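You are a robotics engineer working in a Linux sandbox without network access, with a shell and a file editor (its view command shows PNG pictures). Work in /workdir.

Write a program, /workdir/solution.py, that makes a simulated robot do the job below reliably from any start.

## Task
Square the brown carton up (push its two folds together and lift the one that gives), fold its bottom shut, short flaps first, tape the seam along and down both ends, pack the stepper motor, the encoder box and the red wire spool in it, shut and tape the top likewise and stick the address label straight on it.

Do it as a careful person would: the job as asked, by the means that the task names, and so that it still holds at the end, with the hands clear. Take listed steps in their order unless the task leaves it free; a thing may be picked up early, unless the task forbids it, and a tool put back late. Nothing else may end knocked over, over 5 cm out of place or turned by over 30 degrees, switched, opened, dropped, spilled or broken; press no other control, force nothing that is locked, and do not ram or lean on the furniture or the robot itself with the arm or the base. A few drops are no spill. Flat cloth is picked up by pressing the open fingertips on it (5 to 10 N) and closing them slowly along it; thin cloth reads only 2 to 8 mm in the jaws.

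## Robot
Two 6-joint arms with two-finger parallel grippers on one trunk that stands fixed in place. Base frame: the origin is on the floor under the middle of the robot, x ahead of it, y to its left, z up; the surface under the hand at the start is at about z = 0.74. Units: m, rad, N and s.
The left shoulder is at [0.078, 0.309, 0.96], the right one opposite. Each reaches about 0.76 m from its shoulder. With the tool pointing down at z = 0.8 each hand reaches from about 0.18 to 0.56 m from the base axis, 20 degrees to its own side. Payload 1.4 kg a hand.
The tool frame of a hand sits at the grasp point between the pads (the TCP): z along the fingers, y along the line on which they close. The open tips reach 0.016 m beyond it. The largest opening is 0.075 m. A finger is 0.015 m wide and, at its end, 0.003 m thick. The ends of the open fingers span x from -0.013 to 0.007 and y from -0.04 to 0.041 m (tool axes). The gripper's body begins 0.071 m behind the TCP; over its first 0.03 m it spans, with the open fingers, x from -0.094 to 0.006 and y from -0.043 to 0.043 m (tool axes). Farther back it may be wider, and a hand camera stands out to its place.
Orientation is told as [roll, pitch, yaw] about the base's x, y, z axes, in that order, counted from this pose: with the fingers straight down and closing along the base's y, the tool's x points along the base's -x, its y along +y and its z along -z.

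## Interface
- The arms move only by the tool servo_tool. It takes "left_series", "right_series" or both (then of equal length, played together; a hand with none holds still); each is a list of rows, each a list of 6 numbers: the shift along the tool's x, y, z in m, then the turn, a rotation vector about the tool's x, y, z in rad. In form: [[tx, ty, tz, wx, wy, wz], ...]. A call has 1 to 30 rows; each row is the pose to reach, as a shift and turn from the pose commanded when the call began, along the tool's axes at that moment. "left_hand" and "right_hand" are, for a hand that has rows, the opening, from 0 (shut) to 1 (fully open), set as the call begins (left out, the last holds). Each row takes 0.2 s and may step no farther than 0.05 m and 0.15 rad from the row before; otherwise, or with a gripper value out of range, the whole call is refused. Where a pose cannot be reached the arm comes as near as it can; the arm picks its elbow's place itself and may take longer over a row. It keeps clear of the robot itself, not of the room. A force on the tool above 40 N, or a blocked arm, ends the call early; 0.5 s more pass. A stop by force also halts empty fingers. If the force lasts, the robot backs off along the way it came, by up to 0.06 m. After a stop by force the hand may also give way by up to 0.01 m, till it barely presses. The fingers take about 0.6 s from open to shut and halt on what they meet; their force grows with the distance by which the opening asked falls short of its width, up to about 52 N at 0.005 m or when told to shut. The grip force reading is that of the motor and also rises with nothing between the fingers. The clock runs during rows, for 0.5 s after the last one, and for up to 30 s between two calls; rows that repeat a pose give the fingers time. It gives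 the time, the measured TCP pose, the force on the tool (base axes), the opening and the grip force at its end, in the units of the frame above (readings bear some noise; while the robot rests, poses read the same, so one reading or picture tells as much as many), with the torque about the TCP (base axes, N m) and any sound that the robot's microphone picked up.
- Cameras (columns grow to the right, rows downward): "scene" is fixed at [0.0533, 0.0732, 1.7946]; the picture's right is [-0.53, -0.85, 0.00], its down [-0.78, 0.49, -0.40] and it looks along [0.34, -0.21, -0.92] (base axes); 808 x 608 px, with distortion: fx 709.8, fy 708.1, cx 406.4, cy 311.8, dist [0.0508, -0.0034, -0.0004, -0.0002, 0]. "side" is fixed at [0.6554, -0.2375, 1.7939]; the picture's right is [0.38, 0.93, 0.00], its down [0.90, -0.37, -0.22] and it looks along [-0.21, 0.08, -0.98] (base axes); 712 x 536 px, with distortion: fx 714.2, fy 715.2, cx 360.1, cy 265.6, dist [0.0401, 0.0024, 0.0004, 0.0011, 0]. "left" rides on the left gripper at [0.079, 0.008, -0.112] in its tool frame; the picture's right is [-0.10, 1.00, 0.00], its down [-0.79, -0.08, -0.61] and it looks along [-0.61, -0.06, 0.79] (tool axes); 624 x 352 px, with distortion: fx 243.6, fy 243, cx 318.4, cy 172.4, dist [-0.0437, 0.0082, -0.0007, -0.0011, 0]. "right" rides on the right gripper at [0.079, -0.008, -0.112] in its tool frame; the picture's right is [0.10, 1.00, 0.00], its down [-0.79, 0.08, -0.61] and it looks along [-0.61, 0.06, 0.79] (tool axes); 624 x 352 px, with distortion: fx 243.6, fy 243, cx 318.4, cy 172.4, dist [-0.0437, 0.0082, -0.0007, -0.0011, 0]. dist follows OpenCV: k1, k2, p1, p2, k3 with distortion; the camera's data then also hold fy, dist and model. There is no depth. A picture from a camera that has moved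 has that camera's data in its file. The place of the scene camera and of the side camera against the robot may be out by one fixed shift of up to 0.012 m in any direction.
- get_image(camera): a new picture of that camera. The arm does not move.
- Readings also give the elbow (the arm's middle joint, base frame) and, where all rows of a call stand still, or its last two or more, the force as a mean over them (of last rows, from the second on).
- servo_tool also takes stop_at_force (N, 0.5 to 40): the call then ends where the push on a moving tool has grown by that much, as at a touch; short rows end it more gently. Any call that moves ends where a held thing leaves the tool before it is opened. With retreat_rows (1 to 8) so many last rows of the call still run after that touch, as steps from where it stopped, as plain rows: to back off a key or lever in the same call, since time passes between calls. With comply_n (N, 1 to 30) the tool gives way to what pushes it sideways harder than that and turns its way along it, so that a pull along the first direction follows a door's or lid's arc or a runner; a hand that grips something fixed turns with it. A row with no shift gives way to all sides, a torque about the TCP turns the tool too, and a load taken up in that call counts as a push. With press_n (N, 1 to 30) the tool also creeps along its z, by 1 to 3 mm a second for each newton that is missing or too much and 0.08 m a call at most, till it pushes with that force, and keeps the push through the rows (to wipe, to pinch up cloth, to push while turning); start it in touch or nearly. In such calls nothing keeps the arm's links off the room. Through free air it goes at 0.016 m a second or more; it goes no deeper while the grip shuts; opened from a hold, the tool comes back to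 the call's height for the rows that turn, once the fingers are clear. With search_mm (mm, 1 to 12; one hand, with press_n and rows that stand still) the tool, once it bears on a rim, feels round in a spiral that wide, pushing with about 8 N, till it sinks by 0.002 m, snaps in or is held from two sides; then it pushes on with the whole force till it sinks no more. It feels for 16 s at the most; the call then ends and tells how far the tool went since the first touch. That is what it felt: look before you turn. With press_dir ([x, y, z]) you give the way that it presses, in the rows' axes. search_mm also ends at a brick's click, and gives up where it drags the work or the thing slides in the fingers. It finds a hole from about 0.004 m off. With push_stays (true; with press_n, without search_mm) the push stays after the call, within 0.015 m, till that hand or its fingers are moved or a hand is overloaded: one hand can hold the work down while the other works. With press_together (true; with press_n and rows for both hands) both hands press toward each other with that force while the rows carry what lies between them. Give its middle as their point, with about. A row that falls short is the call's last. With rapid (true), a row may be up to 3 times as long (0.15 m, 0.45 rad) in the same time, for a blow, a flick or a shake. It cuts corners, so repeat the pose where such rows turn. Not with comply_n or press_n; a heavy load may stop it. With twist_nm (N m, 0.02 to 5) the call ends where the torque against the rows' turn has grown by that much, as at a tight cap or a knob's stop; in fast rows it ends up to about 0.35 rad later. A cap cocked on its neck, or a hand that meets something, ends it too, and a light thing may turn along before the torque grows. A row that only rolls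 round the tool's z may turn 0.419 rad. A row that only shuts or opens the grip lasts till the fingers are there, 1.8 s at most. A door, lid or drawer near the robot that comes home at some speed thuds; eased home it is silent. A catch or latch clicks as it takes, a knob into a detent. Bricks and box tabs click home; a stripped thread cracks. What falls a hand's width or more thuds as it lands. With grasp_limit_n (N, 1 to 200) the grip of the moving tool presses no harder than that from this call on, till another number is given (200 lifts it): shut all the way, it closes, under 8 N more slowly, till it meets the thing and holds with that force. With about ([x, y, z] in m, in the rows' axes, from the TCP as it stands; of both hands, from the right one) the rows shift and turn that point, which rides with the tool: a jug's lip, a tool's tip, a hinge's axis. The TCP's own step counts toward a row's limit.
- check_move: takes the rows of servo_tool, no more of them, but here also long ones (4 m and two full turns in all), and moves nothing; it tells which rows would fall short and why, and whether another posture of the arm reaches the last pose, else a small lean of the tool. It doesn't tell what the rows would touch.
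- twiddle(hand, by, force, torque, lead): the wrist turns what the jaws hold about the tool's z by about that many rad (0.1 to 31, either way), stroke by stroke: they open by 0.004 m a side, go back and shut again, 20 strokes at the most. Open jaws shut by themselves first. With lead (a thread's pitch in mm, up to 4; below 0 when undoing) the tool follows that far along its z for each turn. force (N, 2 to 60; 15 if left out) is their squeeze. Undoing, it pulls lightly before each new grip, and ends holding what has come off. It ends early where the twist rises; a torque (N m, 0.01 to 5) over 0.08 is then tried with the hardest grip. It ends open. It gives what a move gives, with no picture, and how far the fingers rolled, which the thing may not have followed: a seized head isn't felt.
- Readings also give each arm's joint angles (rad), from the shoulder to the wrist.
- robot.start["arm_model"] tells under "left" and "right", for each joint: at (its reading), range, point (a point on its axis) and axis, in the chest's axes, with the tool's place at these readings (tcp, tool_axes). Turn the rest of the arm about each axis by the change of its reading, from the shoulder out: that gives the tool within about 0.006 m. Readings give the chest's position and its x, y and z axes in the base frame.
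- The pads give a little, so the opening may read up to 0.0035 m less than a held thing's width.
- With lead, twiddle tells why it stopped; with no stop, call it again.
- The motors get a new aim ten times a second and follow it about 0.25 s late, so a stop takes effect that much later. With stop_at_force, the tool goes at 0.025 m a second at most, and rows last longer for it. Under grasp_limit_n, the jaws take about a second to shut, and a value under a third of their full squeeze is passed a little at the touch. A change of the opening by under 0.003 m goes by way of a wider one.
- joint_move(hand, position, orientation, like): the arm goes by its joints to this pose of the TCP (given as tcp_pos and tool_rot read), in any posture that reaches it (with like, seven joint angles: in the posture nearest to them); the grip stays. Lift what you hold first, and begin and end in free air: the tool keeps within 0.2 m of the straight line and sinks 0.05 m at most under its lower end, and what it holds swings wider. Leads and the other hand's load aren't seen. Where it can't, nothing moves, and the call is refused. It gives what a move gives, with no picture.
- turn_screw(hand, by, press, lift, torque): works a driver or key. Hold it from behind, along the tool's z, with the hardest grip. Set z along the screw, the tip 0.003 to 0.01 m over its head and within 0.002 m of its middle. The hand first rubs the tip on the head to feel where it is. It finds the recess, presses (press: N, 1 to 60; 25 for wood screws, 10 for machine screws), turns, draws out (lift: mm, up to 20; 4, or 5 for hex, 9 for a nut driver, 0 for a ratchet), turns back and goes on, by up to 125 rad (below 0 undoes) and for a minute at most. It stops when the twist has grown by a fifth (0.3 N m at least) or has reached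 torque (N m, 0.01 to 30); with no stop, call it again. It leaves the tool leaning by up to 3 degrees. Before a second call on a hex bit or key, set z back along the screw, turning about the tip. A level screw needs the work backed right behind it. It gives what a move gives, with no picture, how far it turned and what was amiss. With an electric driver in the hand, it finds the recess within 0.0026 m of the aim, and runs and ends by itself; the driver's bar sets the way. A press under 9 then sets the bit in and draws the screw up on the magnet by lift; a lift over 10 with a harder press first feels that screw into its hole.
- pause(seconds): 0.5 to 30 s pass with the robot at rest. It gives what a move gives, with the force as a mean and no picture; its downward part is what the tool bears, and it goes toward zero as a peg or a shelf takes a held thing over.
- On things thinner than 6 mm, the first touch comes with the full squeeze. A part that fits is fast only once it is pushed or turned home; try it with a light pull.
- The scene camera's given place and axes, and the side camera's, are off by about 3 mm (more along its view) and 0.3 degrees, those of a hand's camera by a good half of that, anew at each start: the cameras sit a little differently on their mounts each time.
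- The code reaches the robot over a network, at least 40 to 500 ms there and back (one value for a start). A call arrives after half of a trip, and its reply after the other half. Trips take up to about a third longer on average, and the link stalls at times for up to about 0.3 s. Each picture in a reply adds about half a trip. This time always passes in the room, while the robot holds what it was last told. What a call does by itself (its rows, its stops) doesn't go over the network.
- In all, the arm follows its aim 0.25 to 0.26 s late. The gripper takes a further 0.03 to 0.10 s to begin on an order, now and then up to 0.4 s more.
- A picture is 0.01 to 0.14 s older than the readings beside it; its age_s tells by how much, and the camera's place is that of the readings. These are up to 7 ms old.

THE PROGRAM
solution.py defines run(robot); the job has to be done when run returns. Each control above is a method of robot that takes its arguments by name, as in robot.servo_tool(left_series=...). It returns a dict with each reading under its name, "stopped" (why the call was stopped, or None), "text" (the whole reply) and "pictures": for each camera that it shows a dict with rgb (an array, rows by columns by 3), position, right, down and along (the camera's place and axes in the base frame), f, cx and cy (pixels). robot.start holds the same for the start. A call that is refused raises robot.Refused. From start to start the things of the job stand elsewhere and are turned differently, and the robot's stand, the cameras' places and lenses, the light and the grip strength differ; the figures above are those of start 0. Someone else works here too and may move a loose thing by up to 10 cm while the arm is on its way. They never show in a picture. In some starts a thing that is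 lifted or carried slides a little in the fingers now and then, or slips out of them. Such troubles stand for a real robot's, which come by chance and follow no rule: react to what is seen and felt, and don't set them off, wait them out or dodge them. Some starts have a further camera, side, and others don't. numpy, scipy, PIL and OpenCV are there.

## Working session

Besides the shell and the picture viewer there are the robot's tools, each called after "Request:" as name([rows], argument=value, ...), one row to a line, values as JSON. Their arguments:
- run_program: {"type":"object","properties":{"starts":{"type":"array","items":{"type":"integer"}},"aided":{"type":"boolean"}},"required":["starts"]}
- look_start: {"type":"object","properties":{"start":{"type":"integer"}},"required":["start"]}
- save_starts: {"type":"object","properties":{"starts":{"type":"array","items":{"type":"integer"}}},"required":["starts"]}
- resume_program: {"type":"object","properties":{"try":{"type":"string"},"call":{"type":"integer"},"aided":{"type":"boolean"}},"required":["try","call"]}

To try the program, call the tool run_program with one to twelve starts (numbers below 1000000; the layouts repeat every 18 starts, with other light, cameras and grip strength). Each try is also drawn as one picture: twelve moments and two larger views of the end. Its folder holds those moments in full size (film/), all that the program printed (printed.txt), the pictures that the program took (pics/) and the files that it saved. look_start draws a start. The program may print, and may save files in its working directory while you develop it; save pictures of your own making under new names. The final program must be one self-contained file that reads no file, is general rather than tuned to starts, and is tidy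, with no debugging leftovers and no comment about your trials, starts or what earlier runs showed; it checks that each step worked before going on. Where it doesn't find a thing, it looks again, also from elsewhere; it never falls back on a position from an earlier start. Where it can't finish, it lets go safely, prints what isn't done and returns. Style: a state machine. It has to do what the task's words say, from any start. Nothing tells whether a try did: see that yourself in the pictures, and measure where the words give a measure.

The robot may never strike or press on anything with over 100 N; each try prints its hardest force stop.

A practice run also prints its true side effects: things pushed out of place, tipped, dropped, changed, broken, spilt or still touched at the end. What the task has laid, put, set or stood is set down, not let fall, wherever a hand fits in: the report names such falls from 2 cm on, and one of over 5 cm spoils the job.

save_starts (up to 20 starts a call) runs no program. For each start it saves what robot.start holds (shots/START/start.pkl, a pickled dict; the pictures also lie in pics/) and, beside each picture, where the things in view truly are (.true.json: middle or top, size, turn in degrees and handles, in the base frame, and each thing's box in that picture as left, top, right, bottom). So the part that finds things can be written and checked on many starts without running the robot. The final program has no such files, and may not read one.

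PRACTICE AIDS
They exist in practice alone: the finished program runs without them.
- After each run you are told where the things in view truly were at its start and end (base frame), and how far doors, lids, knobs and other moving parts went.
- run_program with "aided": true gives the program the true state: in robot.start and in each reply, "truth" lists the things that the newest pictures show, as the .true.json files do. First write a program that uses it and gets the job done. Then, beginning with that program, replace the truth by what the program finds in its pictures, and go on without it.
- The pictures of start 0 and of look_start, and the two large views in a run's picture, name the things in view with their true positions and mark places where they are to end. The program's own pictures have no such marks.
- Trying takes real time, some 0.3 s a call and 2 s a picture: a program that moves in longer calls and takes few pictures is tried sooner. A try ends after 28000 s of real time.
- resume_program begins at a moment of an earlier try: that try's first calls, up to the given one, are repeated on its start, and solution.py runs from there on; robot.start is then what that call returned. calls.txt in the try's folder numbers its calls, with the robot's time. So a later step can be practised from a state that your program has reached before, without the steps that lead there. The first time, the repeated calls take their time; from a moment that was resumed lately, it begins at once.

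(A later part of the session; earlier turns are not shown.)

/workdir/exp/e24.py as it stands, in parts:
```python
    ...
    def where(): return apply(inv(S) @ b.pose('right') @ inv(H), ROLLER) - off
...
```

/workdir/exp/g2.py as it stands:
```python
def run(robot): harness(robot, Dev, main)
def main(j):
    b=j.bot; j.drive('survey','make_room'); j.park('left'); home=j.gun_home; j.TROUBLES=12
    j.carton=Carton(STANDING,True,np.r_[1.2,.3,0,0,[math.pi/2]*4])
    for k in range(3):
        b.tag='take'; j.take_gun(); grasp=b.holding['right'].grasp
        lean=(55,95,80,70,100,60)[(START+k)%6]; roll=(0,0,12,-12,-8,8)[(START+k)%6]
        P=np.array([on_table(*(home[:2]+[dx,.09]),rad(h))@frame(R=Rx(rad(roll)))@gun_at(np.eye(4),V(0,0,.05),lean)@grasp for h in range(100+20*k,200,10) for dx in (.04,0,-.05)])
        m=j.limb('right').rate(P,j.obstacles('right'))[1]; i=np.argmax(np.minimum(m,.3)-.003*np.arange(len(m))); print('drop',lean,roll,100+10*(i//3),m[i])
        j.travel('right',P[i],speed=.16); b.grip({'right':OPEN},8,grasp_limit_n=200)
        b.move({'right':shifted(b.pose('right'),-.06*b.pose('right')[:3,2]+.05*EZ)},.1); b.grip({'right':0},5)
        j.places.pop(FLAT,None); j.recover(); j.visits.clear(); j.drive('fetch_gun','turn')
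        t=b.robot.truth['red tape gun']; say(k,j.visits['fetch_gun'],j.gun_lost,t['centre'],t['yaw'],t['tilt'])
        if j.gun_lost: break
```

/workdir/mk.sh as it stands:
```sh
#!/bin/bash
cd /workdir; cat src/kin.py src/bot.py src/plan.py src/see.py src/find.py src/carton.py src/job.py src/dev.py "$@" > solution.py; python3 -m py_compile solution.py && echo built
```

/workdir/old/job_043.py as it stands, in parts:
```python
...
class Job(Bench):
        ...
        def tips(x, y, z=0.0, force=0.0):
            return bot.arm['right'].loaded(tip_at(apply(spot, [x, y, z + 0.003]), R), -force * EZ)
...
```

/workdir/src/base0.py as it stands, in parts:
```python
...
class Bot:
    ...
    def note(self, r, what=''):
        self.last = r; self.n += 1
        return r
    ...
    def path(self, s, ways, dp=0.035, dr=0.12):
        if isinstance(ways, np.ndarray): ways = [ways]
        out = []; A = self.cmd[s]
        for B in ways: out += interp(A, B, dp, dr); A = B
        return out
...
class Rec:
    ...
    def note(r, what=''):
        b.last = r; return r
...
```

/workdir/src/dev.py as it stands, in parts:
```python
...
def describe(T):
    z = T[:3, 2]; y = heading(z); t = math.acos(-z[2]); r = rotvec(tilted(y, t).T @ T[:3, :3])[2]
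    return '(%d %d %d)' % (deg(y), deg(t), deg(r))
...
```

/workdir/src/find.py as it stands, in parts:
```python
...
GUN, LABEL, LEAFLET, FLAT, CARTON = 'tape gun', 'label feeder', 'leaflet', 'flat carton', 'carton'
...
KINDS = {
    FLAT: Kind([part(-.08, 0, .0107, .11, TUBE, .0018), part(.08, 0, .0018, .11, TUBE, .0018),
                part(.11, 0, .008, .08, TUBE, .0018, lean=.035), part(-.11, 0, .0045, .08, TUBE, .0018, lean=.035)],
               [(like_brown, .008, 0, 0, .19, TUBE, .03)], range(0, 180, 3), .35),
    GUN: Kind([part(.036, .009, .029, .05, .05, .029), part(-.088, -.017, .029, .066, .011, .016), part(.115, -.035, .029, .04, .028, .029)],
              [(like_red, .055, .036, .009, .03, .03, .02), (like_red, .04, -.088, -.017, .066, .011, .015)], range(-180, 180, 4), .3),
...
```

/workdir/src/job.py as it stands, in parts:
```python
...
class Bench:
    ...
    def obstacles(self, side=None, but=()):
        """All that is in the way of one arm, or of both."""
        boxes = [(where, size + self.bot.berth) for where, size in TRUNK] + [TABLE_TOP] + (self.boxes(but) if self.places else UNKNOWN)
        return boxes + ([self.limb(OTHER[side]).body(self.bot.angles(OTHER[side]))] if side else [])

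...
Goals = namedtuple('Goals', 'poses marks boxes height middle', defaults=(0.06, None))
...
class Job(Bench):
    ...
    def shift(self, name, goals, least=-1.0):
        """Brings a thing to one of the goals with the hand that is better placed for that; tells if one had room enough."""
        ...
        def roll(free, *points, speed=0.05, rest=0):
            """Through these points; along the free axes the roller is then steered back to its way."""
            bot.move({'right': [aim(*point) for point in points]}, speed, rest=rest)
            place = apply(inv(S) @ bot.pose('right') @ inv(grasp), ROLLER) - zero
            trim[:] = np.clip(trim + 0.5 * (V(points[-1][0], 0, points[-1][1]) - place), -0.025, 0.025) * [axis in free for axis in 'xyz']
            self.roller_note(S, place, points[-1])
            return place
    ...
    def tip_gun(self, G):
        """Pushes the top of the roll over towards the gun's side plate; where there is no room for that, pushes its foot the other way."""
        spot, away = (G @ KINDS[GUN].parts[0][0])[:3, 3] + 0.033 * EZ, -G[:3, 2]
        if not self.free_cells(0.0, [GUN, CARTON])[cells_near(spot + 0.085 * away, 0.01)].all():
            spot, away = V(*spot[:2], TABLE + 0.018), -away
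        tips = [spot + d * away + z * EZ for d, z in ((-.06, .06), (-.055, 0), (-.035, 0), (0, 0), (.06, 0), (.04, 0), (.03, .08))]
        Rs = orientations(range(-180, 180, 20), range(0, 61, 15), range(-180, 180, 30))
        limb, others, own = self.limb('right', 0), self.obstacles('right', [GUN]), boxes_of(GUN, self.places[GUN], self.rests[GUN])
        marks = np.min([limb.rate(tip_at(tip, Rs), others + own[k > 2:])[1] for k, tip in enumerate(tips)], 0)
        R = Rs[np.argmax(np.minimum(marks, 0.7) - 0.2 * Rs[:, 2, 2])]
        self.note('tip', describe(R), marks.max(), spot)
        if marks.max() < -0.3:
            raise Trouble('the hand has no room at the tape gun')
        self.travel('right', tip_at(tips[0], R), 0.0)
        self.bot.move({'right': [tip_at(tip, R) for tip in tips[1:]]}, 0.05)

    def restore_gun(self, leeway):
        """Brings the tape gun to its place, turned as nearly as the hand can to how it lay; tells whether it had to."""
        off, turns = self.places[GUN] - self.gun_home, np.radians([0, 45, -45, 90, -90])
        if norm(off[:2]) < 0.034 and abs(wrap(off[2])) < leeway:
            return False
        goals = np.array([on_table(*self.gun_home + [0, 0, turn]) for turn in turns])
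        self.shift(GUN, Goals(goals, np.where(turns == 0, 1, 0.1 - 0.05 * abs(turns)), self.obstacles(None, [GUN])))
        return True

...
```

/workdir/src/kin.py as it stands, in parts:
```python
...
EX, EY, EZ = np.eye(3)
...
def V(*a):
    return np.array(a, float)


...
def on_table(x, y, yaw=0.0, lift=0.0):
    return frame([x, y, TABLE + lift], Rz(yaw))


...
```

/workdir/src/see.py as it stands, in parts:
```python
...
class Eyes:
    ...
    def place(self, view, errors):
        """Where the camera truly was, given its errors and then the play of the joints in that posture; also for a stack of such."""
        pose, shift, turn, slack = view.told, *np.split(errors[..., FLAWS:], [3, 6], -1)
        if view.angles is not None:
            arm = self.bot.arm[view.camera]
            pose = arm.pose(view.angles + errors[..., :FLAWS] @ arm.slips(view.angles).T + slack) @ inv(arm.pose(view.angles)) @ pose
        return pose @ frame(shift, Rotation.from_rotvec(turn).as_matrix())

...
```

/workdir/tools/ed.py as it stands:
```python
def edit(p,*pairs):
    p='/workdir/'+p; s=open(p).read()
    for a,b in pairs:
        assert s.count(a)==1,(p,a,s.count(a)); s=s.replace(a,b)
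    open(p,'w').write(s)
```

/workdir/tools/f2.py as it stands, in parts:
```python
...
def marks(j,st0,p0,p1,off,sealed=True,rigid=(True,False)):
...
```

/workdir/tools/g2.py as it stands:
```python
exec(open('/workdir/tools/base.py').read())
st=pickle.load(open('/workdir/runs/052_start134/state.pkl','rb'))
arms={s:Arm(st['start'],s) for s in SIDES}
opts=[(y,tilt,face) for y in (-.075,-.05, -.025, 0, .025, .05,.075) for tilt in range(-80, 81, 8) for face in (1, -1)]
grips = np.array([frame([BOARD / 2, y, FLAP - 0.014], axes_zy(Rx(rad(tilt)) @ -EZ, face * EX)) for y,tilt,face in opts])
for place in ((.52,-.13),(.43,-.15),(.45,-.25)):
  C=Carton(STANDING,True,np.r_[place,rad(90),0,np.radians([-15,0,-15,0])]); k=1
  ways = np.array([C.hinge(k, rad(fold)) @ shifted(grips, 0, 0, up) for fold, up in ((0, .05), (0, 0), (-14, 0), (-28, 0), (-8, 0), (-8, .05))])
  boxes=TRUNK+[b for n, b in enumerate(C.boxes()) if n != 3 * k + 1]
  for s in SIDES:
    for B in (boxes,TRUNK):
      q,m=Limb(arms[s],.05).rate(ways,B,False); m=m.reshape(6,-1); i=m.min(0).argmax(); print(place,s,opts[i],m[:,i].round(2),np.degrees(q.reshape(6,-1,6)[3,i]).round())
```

```bash
cd /workdir; python3 - <<'E'
import sys; sys.path.insert(0,'tools')
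from ed import edit
edit('src/job.py',("((-.06, .06), (-.055, 0), (-.035, 0), (0, 0), (.06, 0), (.04, 0), (.03, .08))","((-.06, .06), (-.055, -.014), (-.036, -.014), (-.002, .012), (.05, .012), (.035, .015), (.03, .08))"))
E
grep -n "GUN:" src/find.py | cut -c1-250; grep -n "GUN_RESTS =" -A3 src/find.py | cut -c1-250; sleep 100; tail -5 /tmp/sim11.txt | cut -c1-300; tail -5 /tmp/sim17.txt | cut -c1-300; sed -n 1,40p final.py
```

```text
121:    GUN: Kind([part(.036, .009, .029, .05, .05, .029), part(-.088, -.017, .029, .066, .011, .016), part(.115, -.035, .029, .04, .028, .029)],
144:    if name == GUN:
153:LIKENESS = {FLAT: like_card, GUN: like_red, LABEL: like_paper, ENCODER: like_thing, SPOOL: like_thing, MOTOR: like_thing}
258:        if name == GUN:
207:GUN_RESTS = [np.eye(4)] + [frame([0, 0, z], Ry(rad(pitch)) @ Rx(rad(roll))) @ frame([0, 0, -.029])
208-                           for z, pitch, roll in ((.046, -6.5, 90), (.049, -21, -90), (.087, 49, -90))]
209-
210-
  rub (0 19 0) 1.00;== #408 t=932 check_label
== #408 t=932 tidy
== #410 t=937 None
== #410 t=937 end
real 39 s, sim 937
  rub (0 19 0) 1.00;== #417 t=947 check_label
== #417 t=947 tidy
== #419 t=952 None
== #419 t=952 end
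real 43 s, sim 952
"""Builds the tidy program from src/."""
import ast, re, sys
HEAD = '''"""Erects a carton, tapes its bottom, packs three items, tapes its top and labels it, with two soft arms.

The parts, in order: geometry and kinematics; the robot's interface; planning round obstacles; the cameras; finding the things;
the carton's model; and the job itself, which is a state machine (class Job):

    survey > make_room > align > raise_fold > square_up > stand_up
    > fold_short > fold_long > fold_far > turn > take_gun > tape > return_gun > check_seam      (the bottom)
    > stand_up > flare > pack
    > fold_short > fold_long > fold_far > turn > take_gun > tape > return_gun > check_seam      (the top)
    > take_label > stick_label > press_label > check_label > tidy

Units are m, rad, N and s, unless degrees are named. A pose is a 4 x 4 matrix in the base frame; a place is x, y and yaw on the table.
"""
'''
parts = [open('/workdir/src/%s.py' % f).read() for f in ('kin', 'bot', 'plan', 'see', 'find', 'carton', 'job')]
text = ''.join(parts).replace('''
    def trace(self, name, fit):
        pass
''', '')
lines = [l for l in text.split('\n') if not re.match(r'\s*self\.(note|roller_note|label_note|trace)\(', l) and '# DEV' not in l]
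text = HEAD + '\n'.join(lines).rstrip('\n') + '\n\n\ndef run(robot):\n    Job(robot).work()\n'
tree = ast.parse(text)
used = {n.id for n in ast.walk(tree) if isinstance(n, ast.Name) and isinstance(n.ctx, ast.Load)} | {n.attr for n in ast.walk(tree) if isinstance(n, ast.Attribute) and isinstance(n.ctx, ast.Load)} | {n.value for n in ast.walk(tree) if isinstance(n, ast.Constant) and isinstance(n.value, str)}
for node in ast.walk(tree):
    if isinstance(node, (ast.FunctionDef, ast.ClassDef)) and node.name not in used and node.name not in ('run', '__init__'): print('unused def', node.name)
    if isinstance(node, ast.Attribute) and isinstance(node.ctx, ast.Store) and node.attr not in used: print('unused attr', node.attr)
    if isinstance(node, ast.FunctionDef):
        loads = {n.id for n in ast.walk(node) if isinstance(n, ast.Name) and isinstance(n.ctx, ast.Load)}
        for name in {n.id for n in ast.walk(node) if isinstance(n, ast.Name) and isinstance(n.ctx, ast.Store)} | {a.arg for a in node.args.args}:
            if name not in loads and name not in ('_', 'self'): print('unused local', node.name, name)
for node in tree.body:
    if isinstance(node, ast.Assign):
        for n in ast.walk(node):
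            if isinstance(n, ast.Name) and isinstance(n.ctx, ast.Store) and n.id not in used: print('unused global', n.id)
    if isinstance(node, (ast.Import, ast.ImportFrom)):
        for a in node.names:
            if (a.asname or a.name) not in used: print('unused import', a.name)
import builtins
```

```bash
cd /workdir; ./mk.sh exp/g2.py
```

```text
built
```

Request:
run_program(starts=[13,15,1,4], aided=true)

```text
start 13: the program ran to its end; ended at 218 s after 122 calls; force stops 0; side effects: none; picture: runs/060_start13/film.png
truly, at the start (base frame, m): brown carton middle [0.411, -0.183, 0.742], turned -87.0 degrees; stepper motor middle [0.516, 0.013, 0.77], turned -65.0 degrees; brown carton inside top [0.371, -0.185, 0.823], turned -87.0 degrees; encoder box middle [0.559, 0.105, 0.762], turned 74.0 degrees; red wire spool middle [0.399, 0.015, 0.759], turned -20.0 degrees; address label middle [0.663, -0.031, 0.815], turned -88.0 degrees; brown carton left bottom flap middle [0.327, -0.158, 0.748], turned to 0.0 degrees (shut 90.0, open 0.0); brown carton front bottom flap middle [0.325, -0.188, 0.742], turned to 0.0 degrees (shut 90.0, open 0.0); brown carton left wall middle [0.409, -0.153, 0.748], turned to 2.0 degrees (shut 90.0, open 0.0); brown carton back bottom flap middle [0.334, -0.348, 0.751], turned to 0.0 degrees (shut 90.0, open 0.0); brown carton left top flap middle [0.491, -0.148, 0.748], turned to 0.0 degrees (shut 90.0, open 0.0); brown carton back wall middle [0.421, -0.342, 0.751], turned to 178.0 degrees (shut 90.0, open 0.0); brown carton right bottom flap middle [0.34, -0.377, 0.745], turned to -0.0 degrees (shut 90.0, open 0.0); brown carton front top flap middle [0.497, -0.178, 0.742], turned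 to 0.0 degrees (shut 90.0, open 0.0); brown carton right wall middle [0.422, -0.373, 0.745], turned to 2.0 degrees (shut 90.0, open 0.0); brown carton back top flap middle [0.507, -0.337, 0.751], turned to 0.0 degrees (shut 90.0, open 0.0)
truly, at the end (base frame, m): brown carton middle [0.365, -0.146, 0.742], turned -64.0 degrees; stepper motor middle [0.516, 0.013, 0.77], turned -65.0 degrees; brown carton inside top [0.329, -0.163, 0.823], turned -64.0 degrees; encoder box middle [0.559, 0.105, 0.762], turned 74.0 degrees; red wire spool middle [0.397, 0.017, 0.759], turned -22.0 degrees; address label middle [0.663, -0.031, 0.815], turned -88.0 degrees; red tape gun middle [0.673, -0.586, 0.769], turned 91.0 degrees; brown carton right bottom flap middle [0.373, -0.353, 0.745], turned to 0.0 degrees (shut 90.0, open 0.0); brown carton right wall middle [0.447, -0.318, 0.745], turned to 2.0 degrees (shut 90.0, open 0.0); brown carton back bottom flap middle [0.356, -0.328, 0.751], turned to 0.0 degrees (shut 90.0, open 0.0); brown carton back wall middle [0.434, -0.291, 0.751], turned to 178.0 degrees (shut 90.0, open 0.0); brown carton right top flap middle [0.521, -0.282, 0.745], turned to 0.0 degrees (shut 90.0, open 0.0); brown carton back top flap middle [0.512, -0.253, 0.751], turned to 0.1 degrees (shut 90.0, open 0.0)
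truly, parts that move: brown carton left bottom flap turns from 90 (shut) to 0 (open) degrees: 0 at the start, 0 to 0 on the way, 0 at the end; brown carton front bottom flap turns from 90 (shut) to 0 (open) degrees: 0 at the start, 0 to 0 on the way, 0 at the end; brown carton left wall turns from 90 (shut) to 0 (open) degrees: 2 at the start, 2 to 2 on the way, 2 at the end; brown carton back bottom flap turns from 90 (shut) to 0 (open) degrees: 0 at the start, 0 to 0 on the way, 0 at the end; brown carton left top flap turns from 90 (shut) to 0 (open) degrees: 0 at the start, 0 to 0 on the way, 0 at the end; brown carton back wall turns from 90 (shut) to 0 (open) degrees: 178 at the start, 178 to 178 on the way, 178 at the end; brown carton right bottom flap turns from 90 (shut) to 0 (open) degrees: -0 at the start, -0 to -0 on the way, 0 at the end; brown carton front top flap turns from 90 (shut) to 0 (open) degrees: 0 at the start, 0 to 0 on the way, 0 at the end
0 13 True [0.673, -0.586, 0.769] 91.0 0

start 15: the program ran to its end; ended at 304 s after 154 calls; force stops 0; side effects: none; picture: runs/060_start15/film.png
truly, at the start (base frame, m): brown carton middle [0.423, -0.207, 0.742], turned -78.0 degrees; stepper motor middle [0.668, -0.087, 0.77], turned 89.0 degrees; brown carton inside top [0.384, -0.215, 0.823], turned -78.0 degrees; encoder box middle [0.528, -0.014, 0.762], turned -158.0 degrees; red wire spool middle [0.417, 0.067, 0.759], turned -119.0 degrees; address label middle [0.631, 0.049, 0.815], turned -76.0 degrees; brown carton left bottom flap middle [0.336, -0.194, 0.748], turned to 0.0 degrees (shut 90.0, open 0.0); brown carton front bottom flap middle [0.339, -0.224, 0.742], turned to 0.0 degrees (shut 90.0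, open 0.0); brown carton left wall middle [0.417, -0.177, 0.748], turned to 2.0 degrees (shut 90.0, open 0.0); brown carton back bottom flap middle [0.371, -0.381, 0.751], turned to 0.0 degrees (shut 90.0, open 0.0); brown carton left top flap middle [0.498, -0.16, 0.748], turned to 0.0 degrees (shut 90.0, open 0.0); brown carton back wall middle [0.456, -0.363, 0.751], turned to 178.0 degrees (shut 90.0, open 0.0); brown carton front top flap middle [0.508, -0.189, 0.742], turned to 0.0 degrees (shut 90.0, open 0.0); brown carton right bottom flap middle [0.381, -0.409, 0.745], turned to -0.0 degrees (shut 90.0, open 0.0); brown carton right wall middle [0.462, -0.393, 0.745], turned to 2.0 degrees (shut 90.0, open 0.0); brown carton back top flap middle [0.54, -0.345, 0.751], turned to 0.0 degrees (shut 90.0, open 0.0)
truly, at the end (base frame, m): brown carton middle [0.379, -0.152, 0.742], turned -65.0 degrees; stepper motor middle [0.668, -0.087, 0.77], turned 89.0 degrees; brown carton inside top [0.343, -0.169, 0.823], turned -65.0 degrees; encoder box middle [0.528, -0.014, 0.762], turned -158.0 degrees; red wire spool middle [0.417, 0.067, 0.759], turned -119.0 degrees; address label middle [0.631, 0.049, 0.815], turned -76.0 degrees; red tape gun middle [0.693, -0.492, 0.769], turned 127.0 degrees; brown carton right wall middle [0.458, -0.325, 0.745], turned to 2.0 degrees (shut 90.0, open 0.0); brown carton right bottom flap middle [0.383, -0.359, 0.745], turned to 0.0 degrees (shut 90.0, open 0.0); brown carton right top flap middle [0.533, -0.29, 0.745], turned to -0.0 degrees (shut 90.0, open 0.0); brown carton back wall middle [0.446, -0.297, 0.751], turned to 178.0 degrees (shut 90.0, open 0.0); brown carton back bottom flap middle [0.367, -0.333,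 0.751], turned to 0.0 degrees (shut 90.0, open 0.0); brown carton back top flap middle [0.524, -0.261, 0.751], turned to 0.4 degrees (shut 90.0, open 0.0); carton leaflet middle [0.866, -0.327, 0.873], turned -94.0 degrees
truly, parts that move: brown carton left bottom flap turns from 90 (shut) to 0 (open) degrees: 0 at the start, 0 to 0.1 on the way, 0.1 at the end; brown carton front bottom flap turns from 90 (shut) to 0 (open) degrees: 0 at the start, 0 to 0.1 on the way, 0.1 at the end; brown carton left wall turns from 90 (shut) to 0 (open) degrees: 2 at the start, 2 to 2 on the way, 2 at the end; brown carton back bottom flap turns from 90 (shut) to 0 (open) degrees: 0 at the start, 0 to 0 on the way, 0 at the end; brown carton left top flap turns from 90 (shut) to 0 (open) degrees: 0 at the start, 0 to 0.1 on the way, 0.1 at the end; brown carton back wall turns from 90 (shut) to 0 (open) degrees: 178 at the start, 178 to 178 on the way, 178 at the end; brown carton front top flap turns from 90 (shut) to 0 (open) degrees: 0 at the start, 0 to 0 on the way, 0 at the end; brown carton right bottom flap turns from 90 (shut) to 0 (open) degrees: -0 at the start, -0 to -0 on the way, 0 at the end
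0 3 False [0.55, -0.622, 0.769] 11.0 0
1 13 True [0.693, -0.492, 0.769] 127.0 0

start 1: the program ran to its end; ended at 333 s after 159 calls; force stops 0; side effects: spares gun is still touched; picture: runs/060_start1/film.png
truly, at the start (base frame, m): brown carton middle [0.359, -0.122, 0.742], turned -81.0 degrees; stepper motor middle [0.3, 0.215, 0.77], turned -160.0 degrees; brown carton inside top [0.32, -0.128, 0.823], turned -81.0 degrees; encoder box middle [0.247, 0.125, 0.762], turned 59.0 degrees; red wire spool middle [0.359, 0.117, 0.759], turned -27.0 degrees; address label middle [0.51, 0.14, 0.815], turned -104.0 degrees; brown carton left bottom flap middle [0.273, -0.105, 0.748], turned to 0.0 degrees (shut 90.0, open 0.0); brown carton front bottom flap middle [0.273, -0.136, 0.742], turned to 0.0 degrees (shut 90.0, open 0.0); brown carton left wall middle [0.354, -0.093, 0.748], turned to 2.0 degrees (shut 90.0, open 0.0); label feeder middle [0.545, 0.131, 0.777], turned -104.0 degrees; brown carton back bottom flap middle [0.298, -0.294, 0.751], turned to 0.0 degrees (shut 90.0, open 0.0); brown carton back wall middle [0.383, -0.28, 0.751], turned to 178.0 degrees (shut 90.0, open 0.0); brown carton left top flap middle [0.436, -0.08, 0.748], turned to 0.0 degrees (shut 90.0, open 0.0); brown carton right bottom flap middle [0.306, -0.323, 0.745], turned to -0.0 degrees (shut 90.0, open 0.0); brown carton front top flap middle [0.444, -0.109, 0.742], turned to 0.0 degrees (shut 90.0, open 0.0); brown carton right wall middle [0.388, -0.31, 0.745], turned to 2.0 degrees (shut 90.0, open 0.0)
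truly, at the end (base frame, m): stepper motor middle [0.3, 0.215, 0.77], turned -160.0 degrees; brown carton inside top [0.285, -0.02, 0.824], turned -75.0 degrees; encoder box middle [0.247, 0.126, 0.762], turned 58.0 degrees; red wire spool middle [0.358, 0.137, 0.759], turned -40.0 degrees; address label middle [0.51, 0.14, 0.815], turned -104.0 degrees; red tape gun middle [0.381, -0.518, 0.814], turned 13.0 degrees; brown carton right bottom flap middle [0.292, -0.215, 0.745], turned to 0.1 degrees (shut 90.0, open 0.0); clamp knob middle [0.38, -0.905, 0.75], turned -90.0 degrees; brown carton right wall middle [0.372, -0.194, 0.745], turned to 2.0 degrees (shut 90.0, open 0.0); brown carton back bottom flap middle [0.28, -0.187, 0.751], turned to 0.1 degrees (shut 90.0, open 0.0); brown carton back wall middle [0.364, -0.165, 0.751], turned to 178.0 degrees (shut 90.0, open 0.0); brown carton back top flap middle [0.447, -0.143, 0.751], turned to 0.4 degrees (shut 90.0, open 0.0)
truly, parts that move: brown carton left bottom flap turns from 90 (shut) to 0 (open) degrees: 0 at the start, 0 to 0.2 on the way, 0.2 at the end; brown carton front bottom flap turns from 90 (shut) to 0 (open) degrees: 0 at the start, -0.1 to 0.1 on the way, -0.1 at the end; brown carton left wall turns from 90 (shut) to 0 (open) degrees: 2 at the start, 2 to 2 on the way, 2 at the end; brown carton back bottom flap turns from 90 (shut) to 0 (open) degrees: 0 at the start, 0 to 0.1 on the way, 0.1 at the end; brown carton back wall turns from 90 (shut) to 0 (open) degrees: 178 at the start, 178 to 178 on the way, 178 at the end; brown carton left top flap turns from 90 (shut) to 0 (open) degrees: 0 at the start, 0 to 0.2 on the way, 0.2 at the end; brown carton right bottom flap turns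 from 90 (shut) to 0 (open) degrees: -0 at the start, -0 to 0.1 on the way, 0.1 at the end; brown carton front top flap turns from 90 (shut) to 0 (open) degrees: 0 at the start, 0 to 0.1 on the way, 0 at the end
0 6 False [0.405, -0.523, 0.769] 10.0 0
1 3 False [0.397, -0.526, 0.769] 9.0 0
FAILED

start 4: the program ran to its end; ended at 194 s after 113 calls; force stops 0; side effects: none; picture: runs/060_start4/film.png
truly, at the start (base frame, m): brown carton middle [0.503, -0.122, 0.742], turned -71.0 degrees; stepper motor middle [0.682, -0.048, 0.77], turned -71.0 degrees; brown carton inside top [0.466, -0.136, 0.823], turned -71.0 degrees; encoder box middle [0.506, 0.149, 0.762], turned 149.0 degrees; red wire spool middle [0.405, 0.048, 0.759], turned 105.0 degrees; address label middle [0.664, 0.167, 0.815], turned -70.0 degrees; brown carton left bottom flap middle [0.416, -0.121, 0.748], turned to 0.0 degrees (shut 90.0, open 0.0); brown carton front bottom flap middle [0.422, -0.151, 0.742], turned to 0.0 degrees (shut 90.0, open 0.0); brown carton left wall middle [0.493, -0.094, 0.748], turned to 2.0 degrees (shut 90.0, open 0.0); brown carton back bottom flap middle [0.475, -0.302, 0.751], turned to 0.0 degrees (shut 90.0, open 0.0); brown carton right bottom flap middle [0.489, -0.329, 0.745], turned to -0.0 degrees (shut 90.0, open 0.0); brown carton left top flap middle [0.571, -0.067, 0.748], turned to 0.0 degrees (shut 90.0, open 0.0); brown carton back wall middle [0.557, -0.273, 0.751], turned to 178.0 degrees (shut 90.0, open 0.0); brown carton front top flap middle [0.585, -0.094, 0.742], turned to 0.0 degrees (shut 90.0, open 0.0); brown carton right wall middle [0.567, -0.302, 0.745], turned to 2.0 degrees (shut 90.0, open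 0.0); brown carton back top flap middle [0.638, -0.245, 0.751], turned to 0.0 degrees (shut 90.0, open 0.0)
truly, at the end (base frame, m): brown carton middle [0.499, -0.022, 0.742], turned -74.0 degrees; stepper motor middle [0.682, -0.048, 0.77], turned -71.0 degrees; brown carton inside top [0.461, -0.033, 0.823], turned -74.0 degrees; encoder box middle [0.506, 0.149, 0.762], turned 149.0 degrees; red wire spool middle [0.393, 0.085, 0.759], turned 112.0 degrees; address label middle [0.664, 0.167, 0.815], turned -70.0 degrees; red tape gun middle [0.733, -0.41, 0.769], turned 137.0 degrees; brown carton right bottom flap middle [0.474, -0.228, 0.745], turned to -0.0 degrees (shut 90.0, open 0.0); brown carton right wall middle [0.553, -0.205, 0.745], turned to 2.0 degrees (shut 90.0, open 0.0); brown carton back bottom flap middle [0.462, -0.2, 0.751], turned to 0.0 degrees (shut 90.0, open 0.0); brown carton right top flap middle [0.632, -0.181, 0.745], turned to 0.0 degrees (shut 90.0, open 0.0); brown carton back wall middle [0.545, -0.176, 0.751], turned to 178.0 degrees (shut 90.0, open 0.0); brown carton back top flap middle [0.627, -0.151, 0.751], turned to 0.0 degrees (shut 90.0, open 0.0); carton leaflet middle [0.874, -0.21, 0.873], turned -86.0 degrees; clamp knob middle [0.53, -0.905, 0.75], turned -90.0 degrees
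truly, parts that move: brown carton left bottom flap turns from 90 (shut) to 0 (open) degrees: 0 at the start, 0 to 0 on the way, 0 at the end; brown carton front bottom flap turns from 90 (shut) to 0 (open) degrees: 0 at the start, 0 to 0 on the way, 0 at the end; brown carton left wall turns from 90 (shut) to 0 (open) degrees: 2 at the start, 2 to 2 on the way, 2 at the end; brown carton back bottom flap turns from 90 (shut) to 0 (open) degrees: 0 at the start, 0 to 0 on the way, 0 at the end; brown carton right bottom flap turns from 90 (shut) to 0 (open) degrees: -0 at the start, -0 to -0 on the way, -0 at the end; brown carton left top flap turns from 90 (shut) to 0 (open) degrees: 0 at the start, 0 to 0 on the way, 0 at the end; brown carton back wall turns from 90 (shut) to 0 (open) degrees: 178 at the start, 178 to 178 on the way, 178 at the end; brown carton front top flap turns from 90 (shut) to 0 (open) degrees: 0 at the start, 0 to 0.1 on the way, 0.1 at the end
0 13 True [0.733, -0.41, 0.769] 137.0 0
```

```bash
cd /workdir; for s in 13 15 4 1; do echo "--- $s"; grep -v "^==" runs/060_start$s/log.txt | cut -c1-150 | grep -v RECOVER | tail -n +5 | head -30; done; sed -n 427,471p src/job.py; sed -n 227,240p src/job.py
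```

```text
--- 13
drop 95 0 100 1.0
#43 fit tape gun share 0.46 err 0,-5,-1 
#43 tip (20 59 119) 0.520 582,-574,826 |r 429,-621,940 lag -1,-2,-1 F 2,-10,0 |=
#51 fit tape gun share 0.67 err 4,-2,-1 
#57 fit tape gun share 0.33 err -35,59,-150 
fetch_gun: the tape gun is not to be made out
#66 fit tape gun share 0.63 err 1,-3,-1 
#72 fit tape gun share 0.67 err 3,-2,-1 
#78 fit tape gun share 0.14 err 55,131,-20 
fetch_gun: the tape gun is not to be made out
#87 fit tape gun share 0.49 err -40,21,-81 
#89 fit tape gun share 0.19 err -40,20,-81 
fetch_gun: the tape gun is no longer where it was seen
#98 fit tape gun share 0.61 err 2,-3,-1 
#104 fit tape gun share 0.60 err 1,-3,-1 
#110 fit tape gun share 0.60 err 2,-4,-1 
#116 fit tape gun share 0.62 err 2,-3,-1 
#122 fit tape gun share 0.60 err 1,-3,-1 
real 247 s, sim 218
--- 15
drop 70 -12 100 1.0
#43 fit tape gun share 0.60 err 0,2,-1 
#45 fit tape gun share 0.60 err 1,4,0 
#45 take right tape gun (32 36 0) (11 36 0) 0.879 |r 519,-566,855 lag 2,0,-1 F -2,1,-1 |=
#51 gripped 0.022 -2,3,2 |r 564,-566,752 lag 1,-1,-3 F -3,2,1 |=
#56 put 0.022 13,-8,7 |r 496,-650,758 lag 6,4,1 F -1,1,-1 |=
#64 fit tape gun share 0.56 err -2,-3,-1 
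#66 fit tape gun share 0.62 err -3,-3,1 
#66 gun () 0.714 8 |r 498,-641,875 lag 2,1,-3 F 10,-6,1 |=
#72 gripped 0.021 0,-1,2 |r 497,-653,750 lag 1,1,-5 F -2,1,1 |=
drop 100 -8 100 0.43798743062069734
#86 fit tape gun share 0.61 err -3,2,1 
#86 tip (-40 45 29) 1.000 553,-506,827 |=
#94 fit tape gun share 0.69 err 0,1,-1 
#100 fit tape gun share 0.48 err -2,-2,-1 
#106 fit tape gun share 0.50 err -1,-2,-1 
#112 fit tape gun share 0.51 err -1,-1,-1 
#118 fit tape gun share 0.48 err -1,-2,-1 
#124 fit tape gun share 0.51 err -1,-1,-1 
#130 fit tape gun share 0.50 err -1,-1,-1 
#136 fit tape gun share 0.47 err -1,-1,-1 
#142 fit tape gun share 0.51 err -1,-1,-1 
#148 fit tape gun share 0.51 err -1,-1,-1 
#154 fit tape gun share 0.47 err -2,-2,-1 
real 337 s, sim 303
--- 4
drop 100 -8 100 1.0
#43 fit tape gun share 0.57 err 4,1,1 
#43 tip (-40 45 29) 1.000 553,-417,827 |=
#51 fit tape gun share 0.49 err 3,3,2 
#51 tip (-40 45 29) 1.000 620,-410,827 |r 478,-539,946 lag 0,0,-1 F -4,12,0 |=
#59 fit tape gun share 0.60 err 4,-1,-1 
#65 fit tape gun share 0.56 err 5,0,0 
#71 fit tape gun share 0.56 err 5,-1,0 
#77 fit tape gun share 0.53 err 4,0,0 
#83 fit tape gun share 0.55 err 5,0,0 
#89 fit tape gun share 0.56 err 5,-1,0 
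#95 fit tape gun share 0.52 err 4,-1,0 
#101 fit tape gun share 0.56 err 5,1,0 
#107 fit tape gun share 0.56 err 5,-1,0 
#113 fit tape gun share 0.52 err 4,0,0 
real 232 s, sim 194
--- 1
drop 95 0 100 1.0
#43 fit tape gun share 0.53 err 3,3,1 
#43 tip (40 29 119) 1.000 431,-477,826 |r 301,-544,946 lag 1,0,0 F 0,1,0 |=
#51 fit tape gun share 0.65 err 2,7,-1 
#53 fit tape gun share 0.92 err 3,-1,1 
#53 take right tape gun (-78 24 0) (-124 24 0) -0.251 |r 531,-426,871 lag 3,-1,-1 F -4,0,0 |=
fetch_gun: the tape gun is no longer where the hand can take it
#62 fit tape gun share 0.62 err 4,5,-1 
#64 fit tape gun share 0.93 err 4,1,1 
#64 take right tape gun (-78 24 0) (-124 24 0) -0.235 |r 536,-431,874 lag 0,1,-2 F -7,0,-1 |=
#70 gripped 0.022 -6,2,8 |r 552,-583,756 lag -3,1,-2 F 1,0,0 |=
#75 put 0.022 4,-1,-2 |r 371,-587,754 lag 4,2,-3 F 0,-1,2 |=
#83 fit tape gun share 0.47 err -1,6,-1 
#86 fit tape gun share 0.96 err 2,9,1 
#86 take right tape gun (56 4 0) (10 4 0) 0.945 |r 377,-537,891 lag 2,0,-1 F -2,1,2 |=
#92 gripped 0.022 0,0,0 |r 375,-574,747 lag 1,1,-2 F 0,1,1 |=
#97 put 0.022 13,-5,-1 |r 344,-546,747 lag -1,4,-5 F -2,0,2 |=
#105 fit tape gun share 0.60 err 6,6,-1 
#107 fit tape gun share 0.66 err 3,7,1 
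#107 gun () 1.000 4 |r 359,-552,901 lag 0,3,-4 F 0,-1,1 |=
#114 gripped 0.022 2,-3,0 |r 360,-546,748 lag -2,3,-1 F -1,0,0 |=
drop 80 12 100 1.0
#128 fit tape gun share 0.62 err 1,3,0 
#130 fit tape gun share 0.79 err 1,2,1 
#130 take right tape gun (0 0 100) (0 0 -10) 0.523 |r 471,-245,893 lag -1,0,-1 F -5,-1,-1 |=
#136 gripped 0.022 -1,-2,5 |r 488,-204,752 lag 0,3,-5 F -2,-1,3 |=
#141 put 0.022 11,-6,0 |r 342,-547,752 lag -2,2,-6 F -2,0,1 |=
#149 fit tape gun share 0.61 err 5,6,0 
#151 fit tape gun share 0.66 err 3,7,1 
#151 gun () 1.000 4 |r 351,-555,901 lag -1,3,-4 F -4,2,0 |=
    def endings(self, side, name, goals):
        """For each grasp of the thing, the best of the goals and its mark."""
        places = np.concatenate([goals.poses @ frame(R=Rz(rad(yaw))) for yaw in range(0, 360, ALIKE[name])])
        limb, poses = self.limb(side, WIDTH[name] + 0.014), places[:, None] @ grasps(name)[0]
        own = np.resize(goals.marks, len(places))[:, None]
        marks = np.minimum(own, 0.9) * np.ones(poses.shape[:2])
        for z in np.linspace(0, goals.height, 1 + round(goals.height / 0.05)):
            ok = marks > -0.5
            marks[ok] = np.minimum(marks[ok], limb.rate(self.raised(side, poses[ok], z, goals.middle), goals.boxes, False)[1])
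        marks += 0.01 * own
        return places[marks.argmax(0)], marks.max(0)

    def choose_grasp(self, side, name, place, endings, boxes, ways=None):
        """The grasp with which the hand has most room, both in taking the thing from this place and in putting it down."""
        held, approach, cost = grasps(name)
        poses, cost = on_table(*place) @ approach[:, :ways], cost[:, :ways]
        limb = self.limb(side, OPEN)
        q, first = limb.rate(poses, boxes, False)
        for z in (0.035, 0.07):
            first = np.minimum(first, limb.rate(self.raised(side, poses, z), boxes, False)[1])
        mark = np.minimum(first.reshape(cost.shape), endings[1][:, None]) - cost + 0.05 * np.minimum(first, 0.7).reshape(cost.shape)
        far = ((q - self.bot.angles(side)) ** 2).sum(1).reshape(cost.shape)
        best = np.unravel_index((mark - 0.008 * far).argmax(), mark.shape)
        return Grasp(poses[best], held[best[0]], endings[0][best[0]], mark[best])

    def shift(self, name, goals, least=-1.0):
        """Brings a thing to one of the goals with the hand that is better placed for that; tells if one had room enough."""
        endings, boxes = {side: self.endings(side, name, goals) for side in SIDES}, self.obstacles(None, [name])
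        plans = {side: self.choose_grasp(side, name, self.places[name], endings[side], boxes) for side in SIDES}
        side = max(SIDES, key=lambda s: plans[s].mark + 0.02 * OUT[s])
        if plans[side].mark < least * endings['right'][1].max() - 0.06:
            return False
        self.park(OTHER[side])
        self.find_from_above(side, name, plans[side].pose)
        plan = self.choose_grasp(side, name, self.places[name], endings[side], boxes)
        self.note('take', side, name, describe(plan.pose), describe(plan.goal @ plan.grasp), plan.mark)
        if plan.mark < min(plans[side].mark, 0.5) - 0.2:
            raise Trouble('the %s is no longer where the hand can take it' % name)
        self.take(side, name, plan.pose, plan.grasp)
        self.put(side, plan.goal, goals.height, goals.middle)
        if OUT[side] * self.bot.pose(side)[1, 3] < -0.03 and goals.height < WALL:
            self.park(side)
        self.bot.berth = 0.0
        return True

def grasps(name):
    """Poses of the hand on a thing, in the thing's frame; for each the ways to come at it, square or somewhat askew; and their costs."""
    askew = [(0, 0)] if name == SPOOL else [(twist, lean) for twist in (0, -10, 10, -20, 20) for lean in (0, -12, 12)]
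    ways = [(yaw + twist, lean, 0.005 * abs(twist) + 0.012 * abs(lean)) for twist, lean in askew for yaw in range(0, 360, ALIKE[name])]
    if name == GUN:
        p, holds = GUN_GRASP[:3, 3] - 0.012 * EX, [(tilt, 0) for tilt in range(0, 53, 4)] + [(tilt, 180) for tilt in range(-24, 21, 4)]
    else:
        p, holds = V(0, 0, 2 * KINDS[name].parts[0][1][2] - 0.01), [(tilt, 0) for tilt in (-36, -32, -28, -24, -16, *range(-8, 53, 4))]
    found = [(frame(p, R), [frame(p, Rz(rad(yaw)) @ Rx(rad(lean)) @ R) for yaw, lean, _ in ways],
              [cost + 0.004 * max(tilt - 32, 0) + 0.001 * max(-tilt, 0) for _, _, cost in ways])
             for tilt, roll in holds for R in [tilted(0, rad(tilt), rad(roll))]]
    return [np.array(column) for column in zip(*found)]
```

```bash
cd /workdir; python3 - <<'E'
import sys; sys.path.insert(0,'tools')
from ed import edit
edit('src/job.py',
("""        tips = [spot + d * away + z * EZ for d, z in ((-.06, .06), (-.055, -.014), (-.036, -.014), (-.002, .012), (.05, .012), (.035, .015), (.03, .08))]
""","""        arc = (-.06, .06), (-.055, -.014), (-.036, -.014), (-.002, .012), (.05, .012), (.035, .015), (.03, .08)
        self.stroke_gun([spot + d * away + z * EZ for d, z in arc])

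    def drag_gun(self):
        \"\"\"Presses on the roll and draws the gun towards its place.\"\"\"
        spot = (on_table(*self.places[GUN]) @ KINDS[GUN].parts[0][0])[:3, 3]
        way = V(*self.gun_home[:2] + [-0.04, 0.06] - spot[:2], 0)
        self.stroke_gun([spot + share * way + z * EZ for share, z in ((0, .1), (0, .06), (0, .045), (0, .008), (.5, .008), (1, .008), (1, .1))])

    def stroke_gun(self, tips):
        \"\"\"Leads the shut fingertips through these points, of which the first three are clear of the roll.\"\"\"
"""),
("""        self.shift(GUN, Goals(goals, np.where(turns == 0, 1, 0.1 - 0.05 * abs(turns)), self.obstacles(None, [GUN])))
""","""        if not self.shift(GUN, Goals(goals, np.where(turns == 0, 1, 0.1 - 0.05 * abs(turns)), self.obstacles(None, [GUN]))):
            self.drag_gun()
"""),
("self.note('tip', describe(R), marks.max(), spot)","self.note('tip', describe(R), marks.max(), tips[3])"))
E
grep -n "restore_gun" src/job.py; ./mk.sh exp/g2.py
```

```text
1050:            self.gun_lost = self.restore_gun(rad(8))
1081:    def restore_gun(self, leeway):
1281:            if self.restore_gun(rad(24)):
built
```

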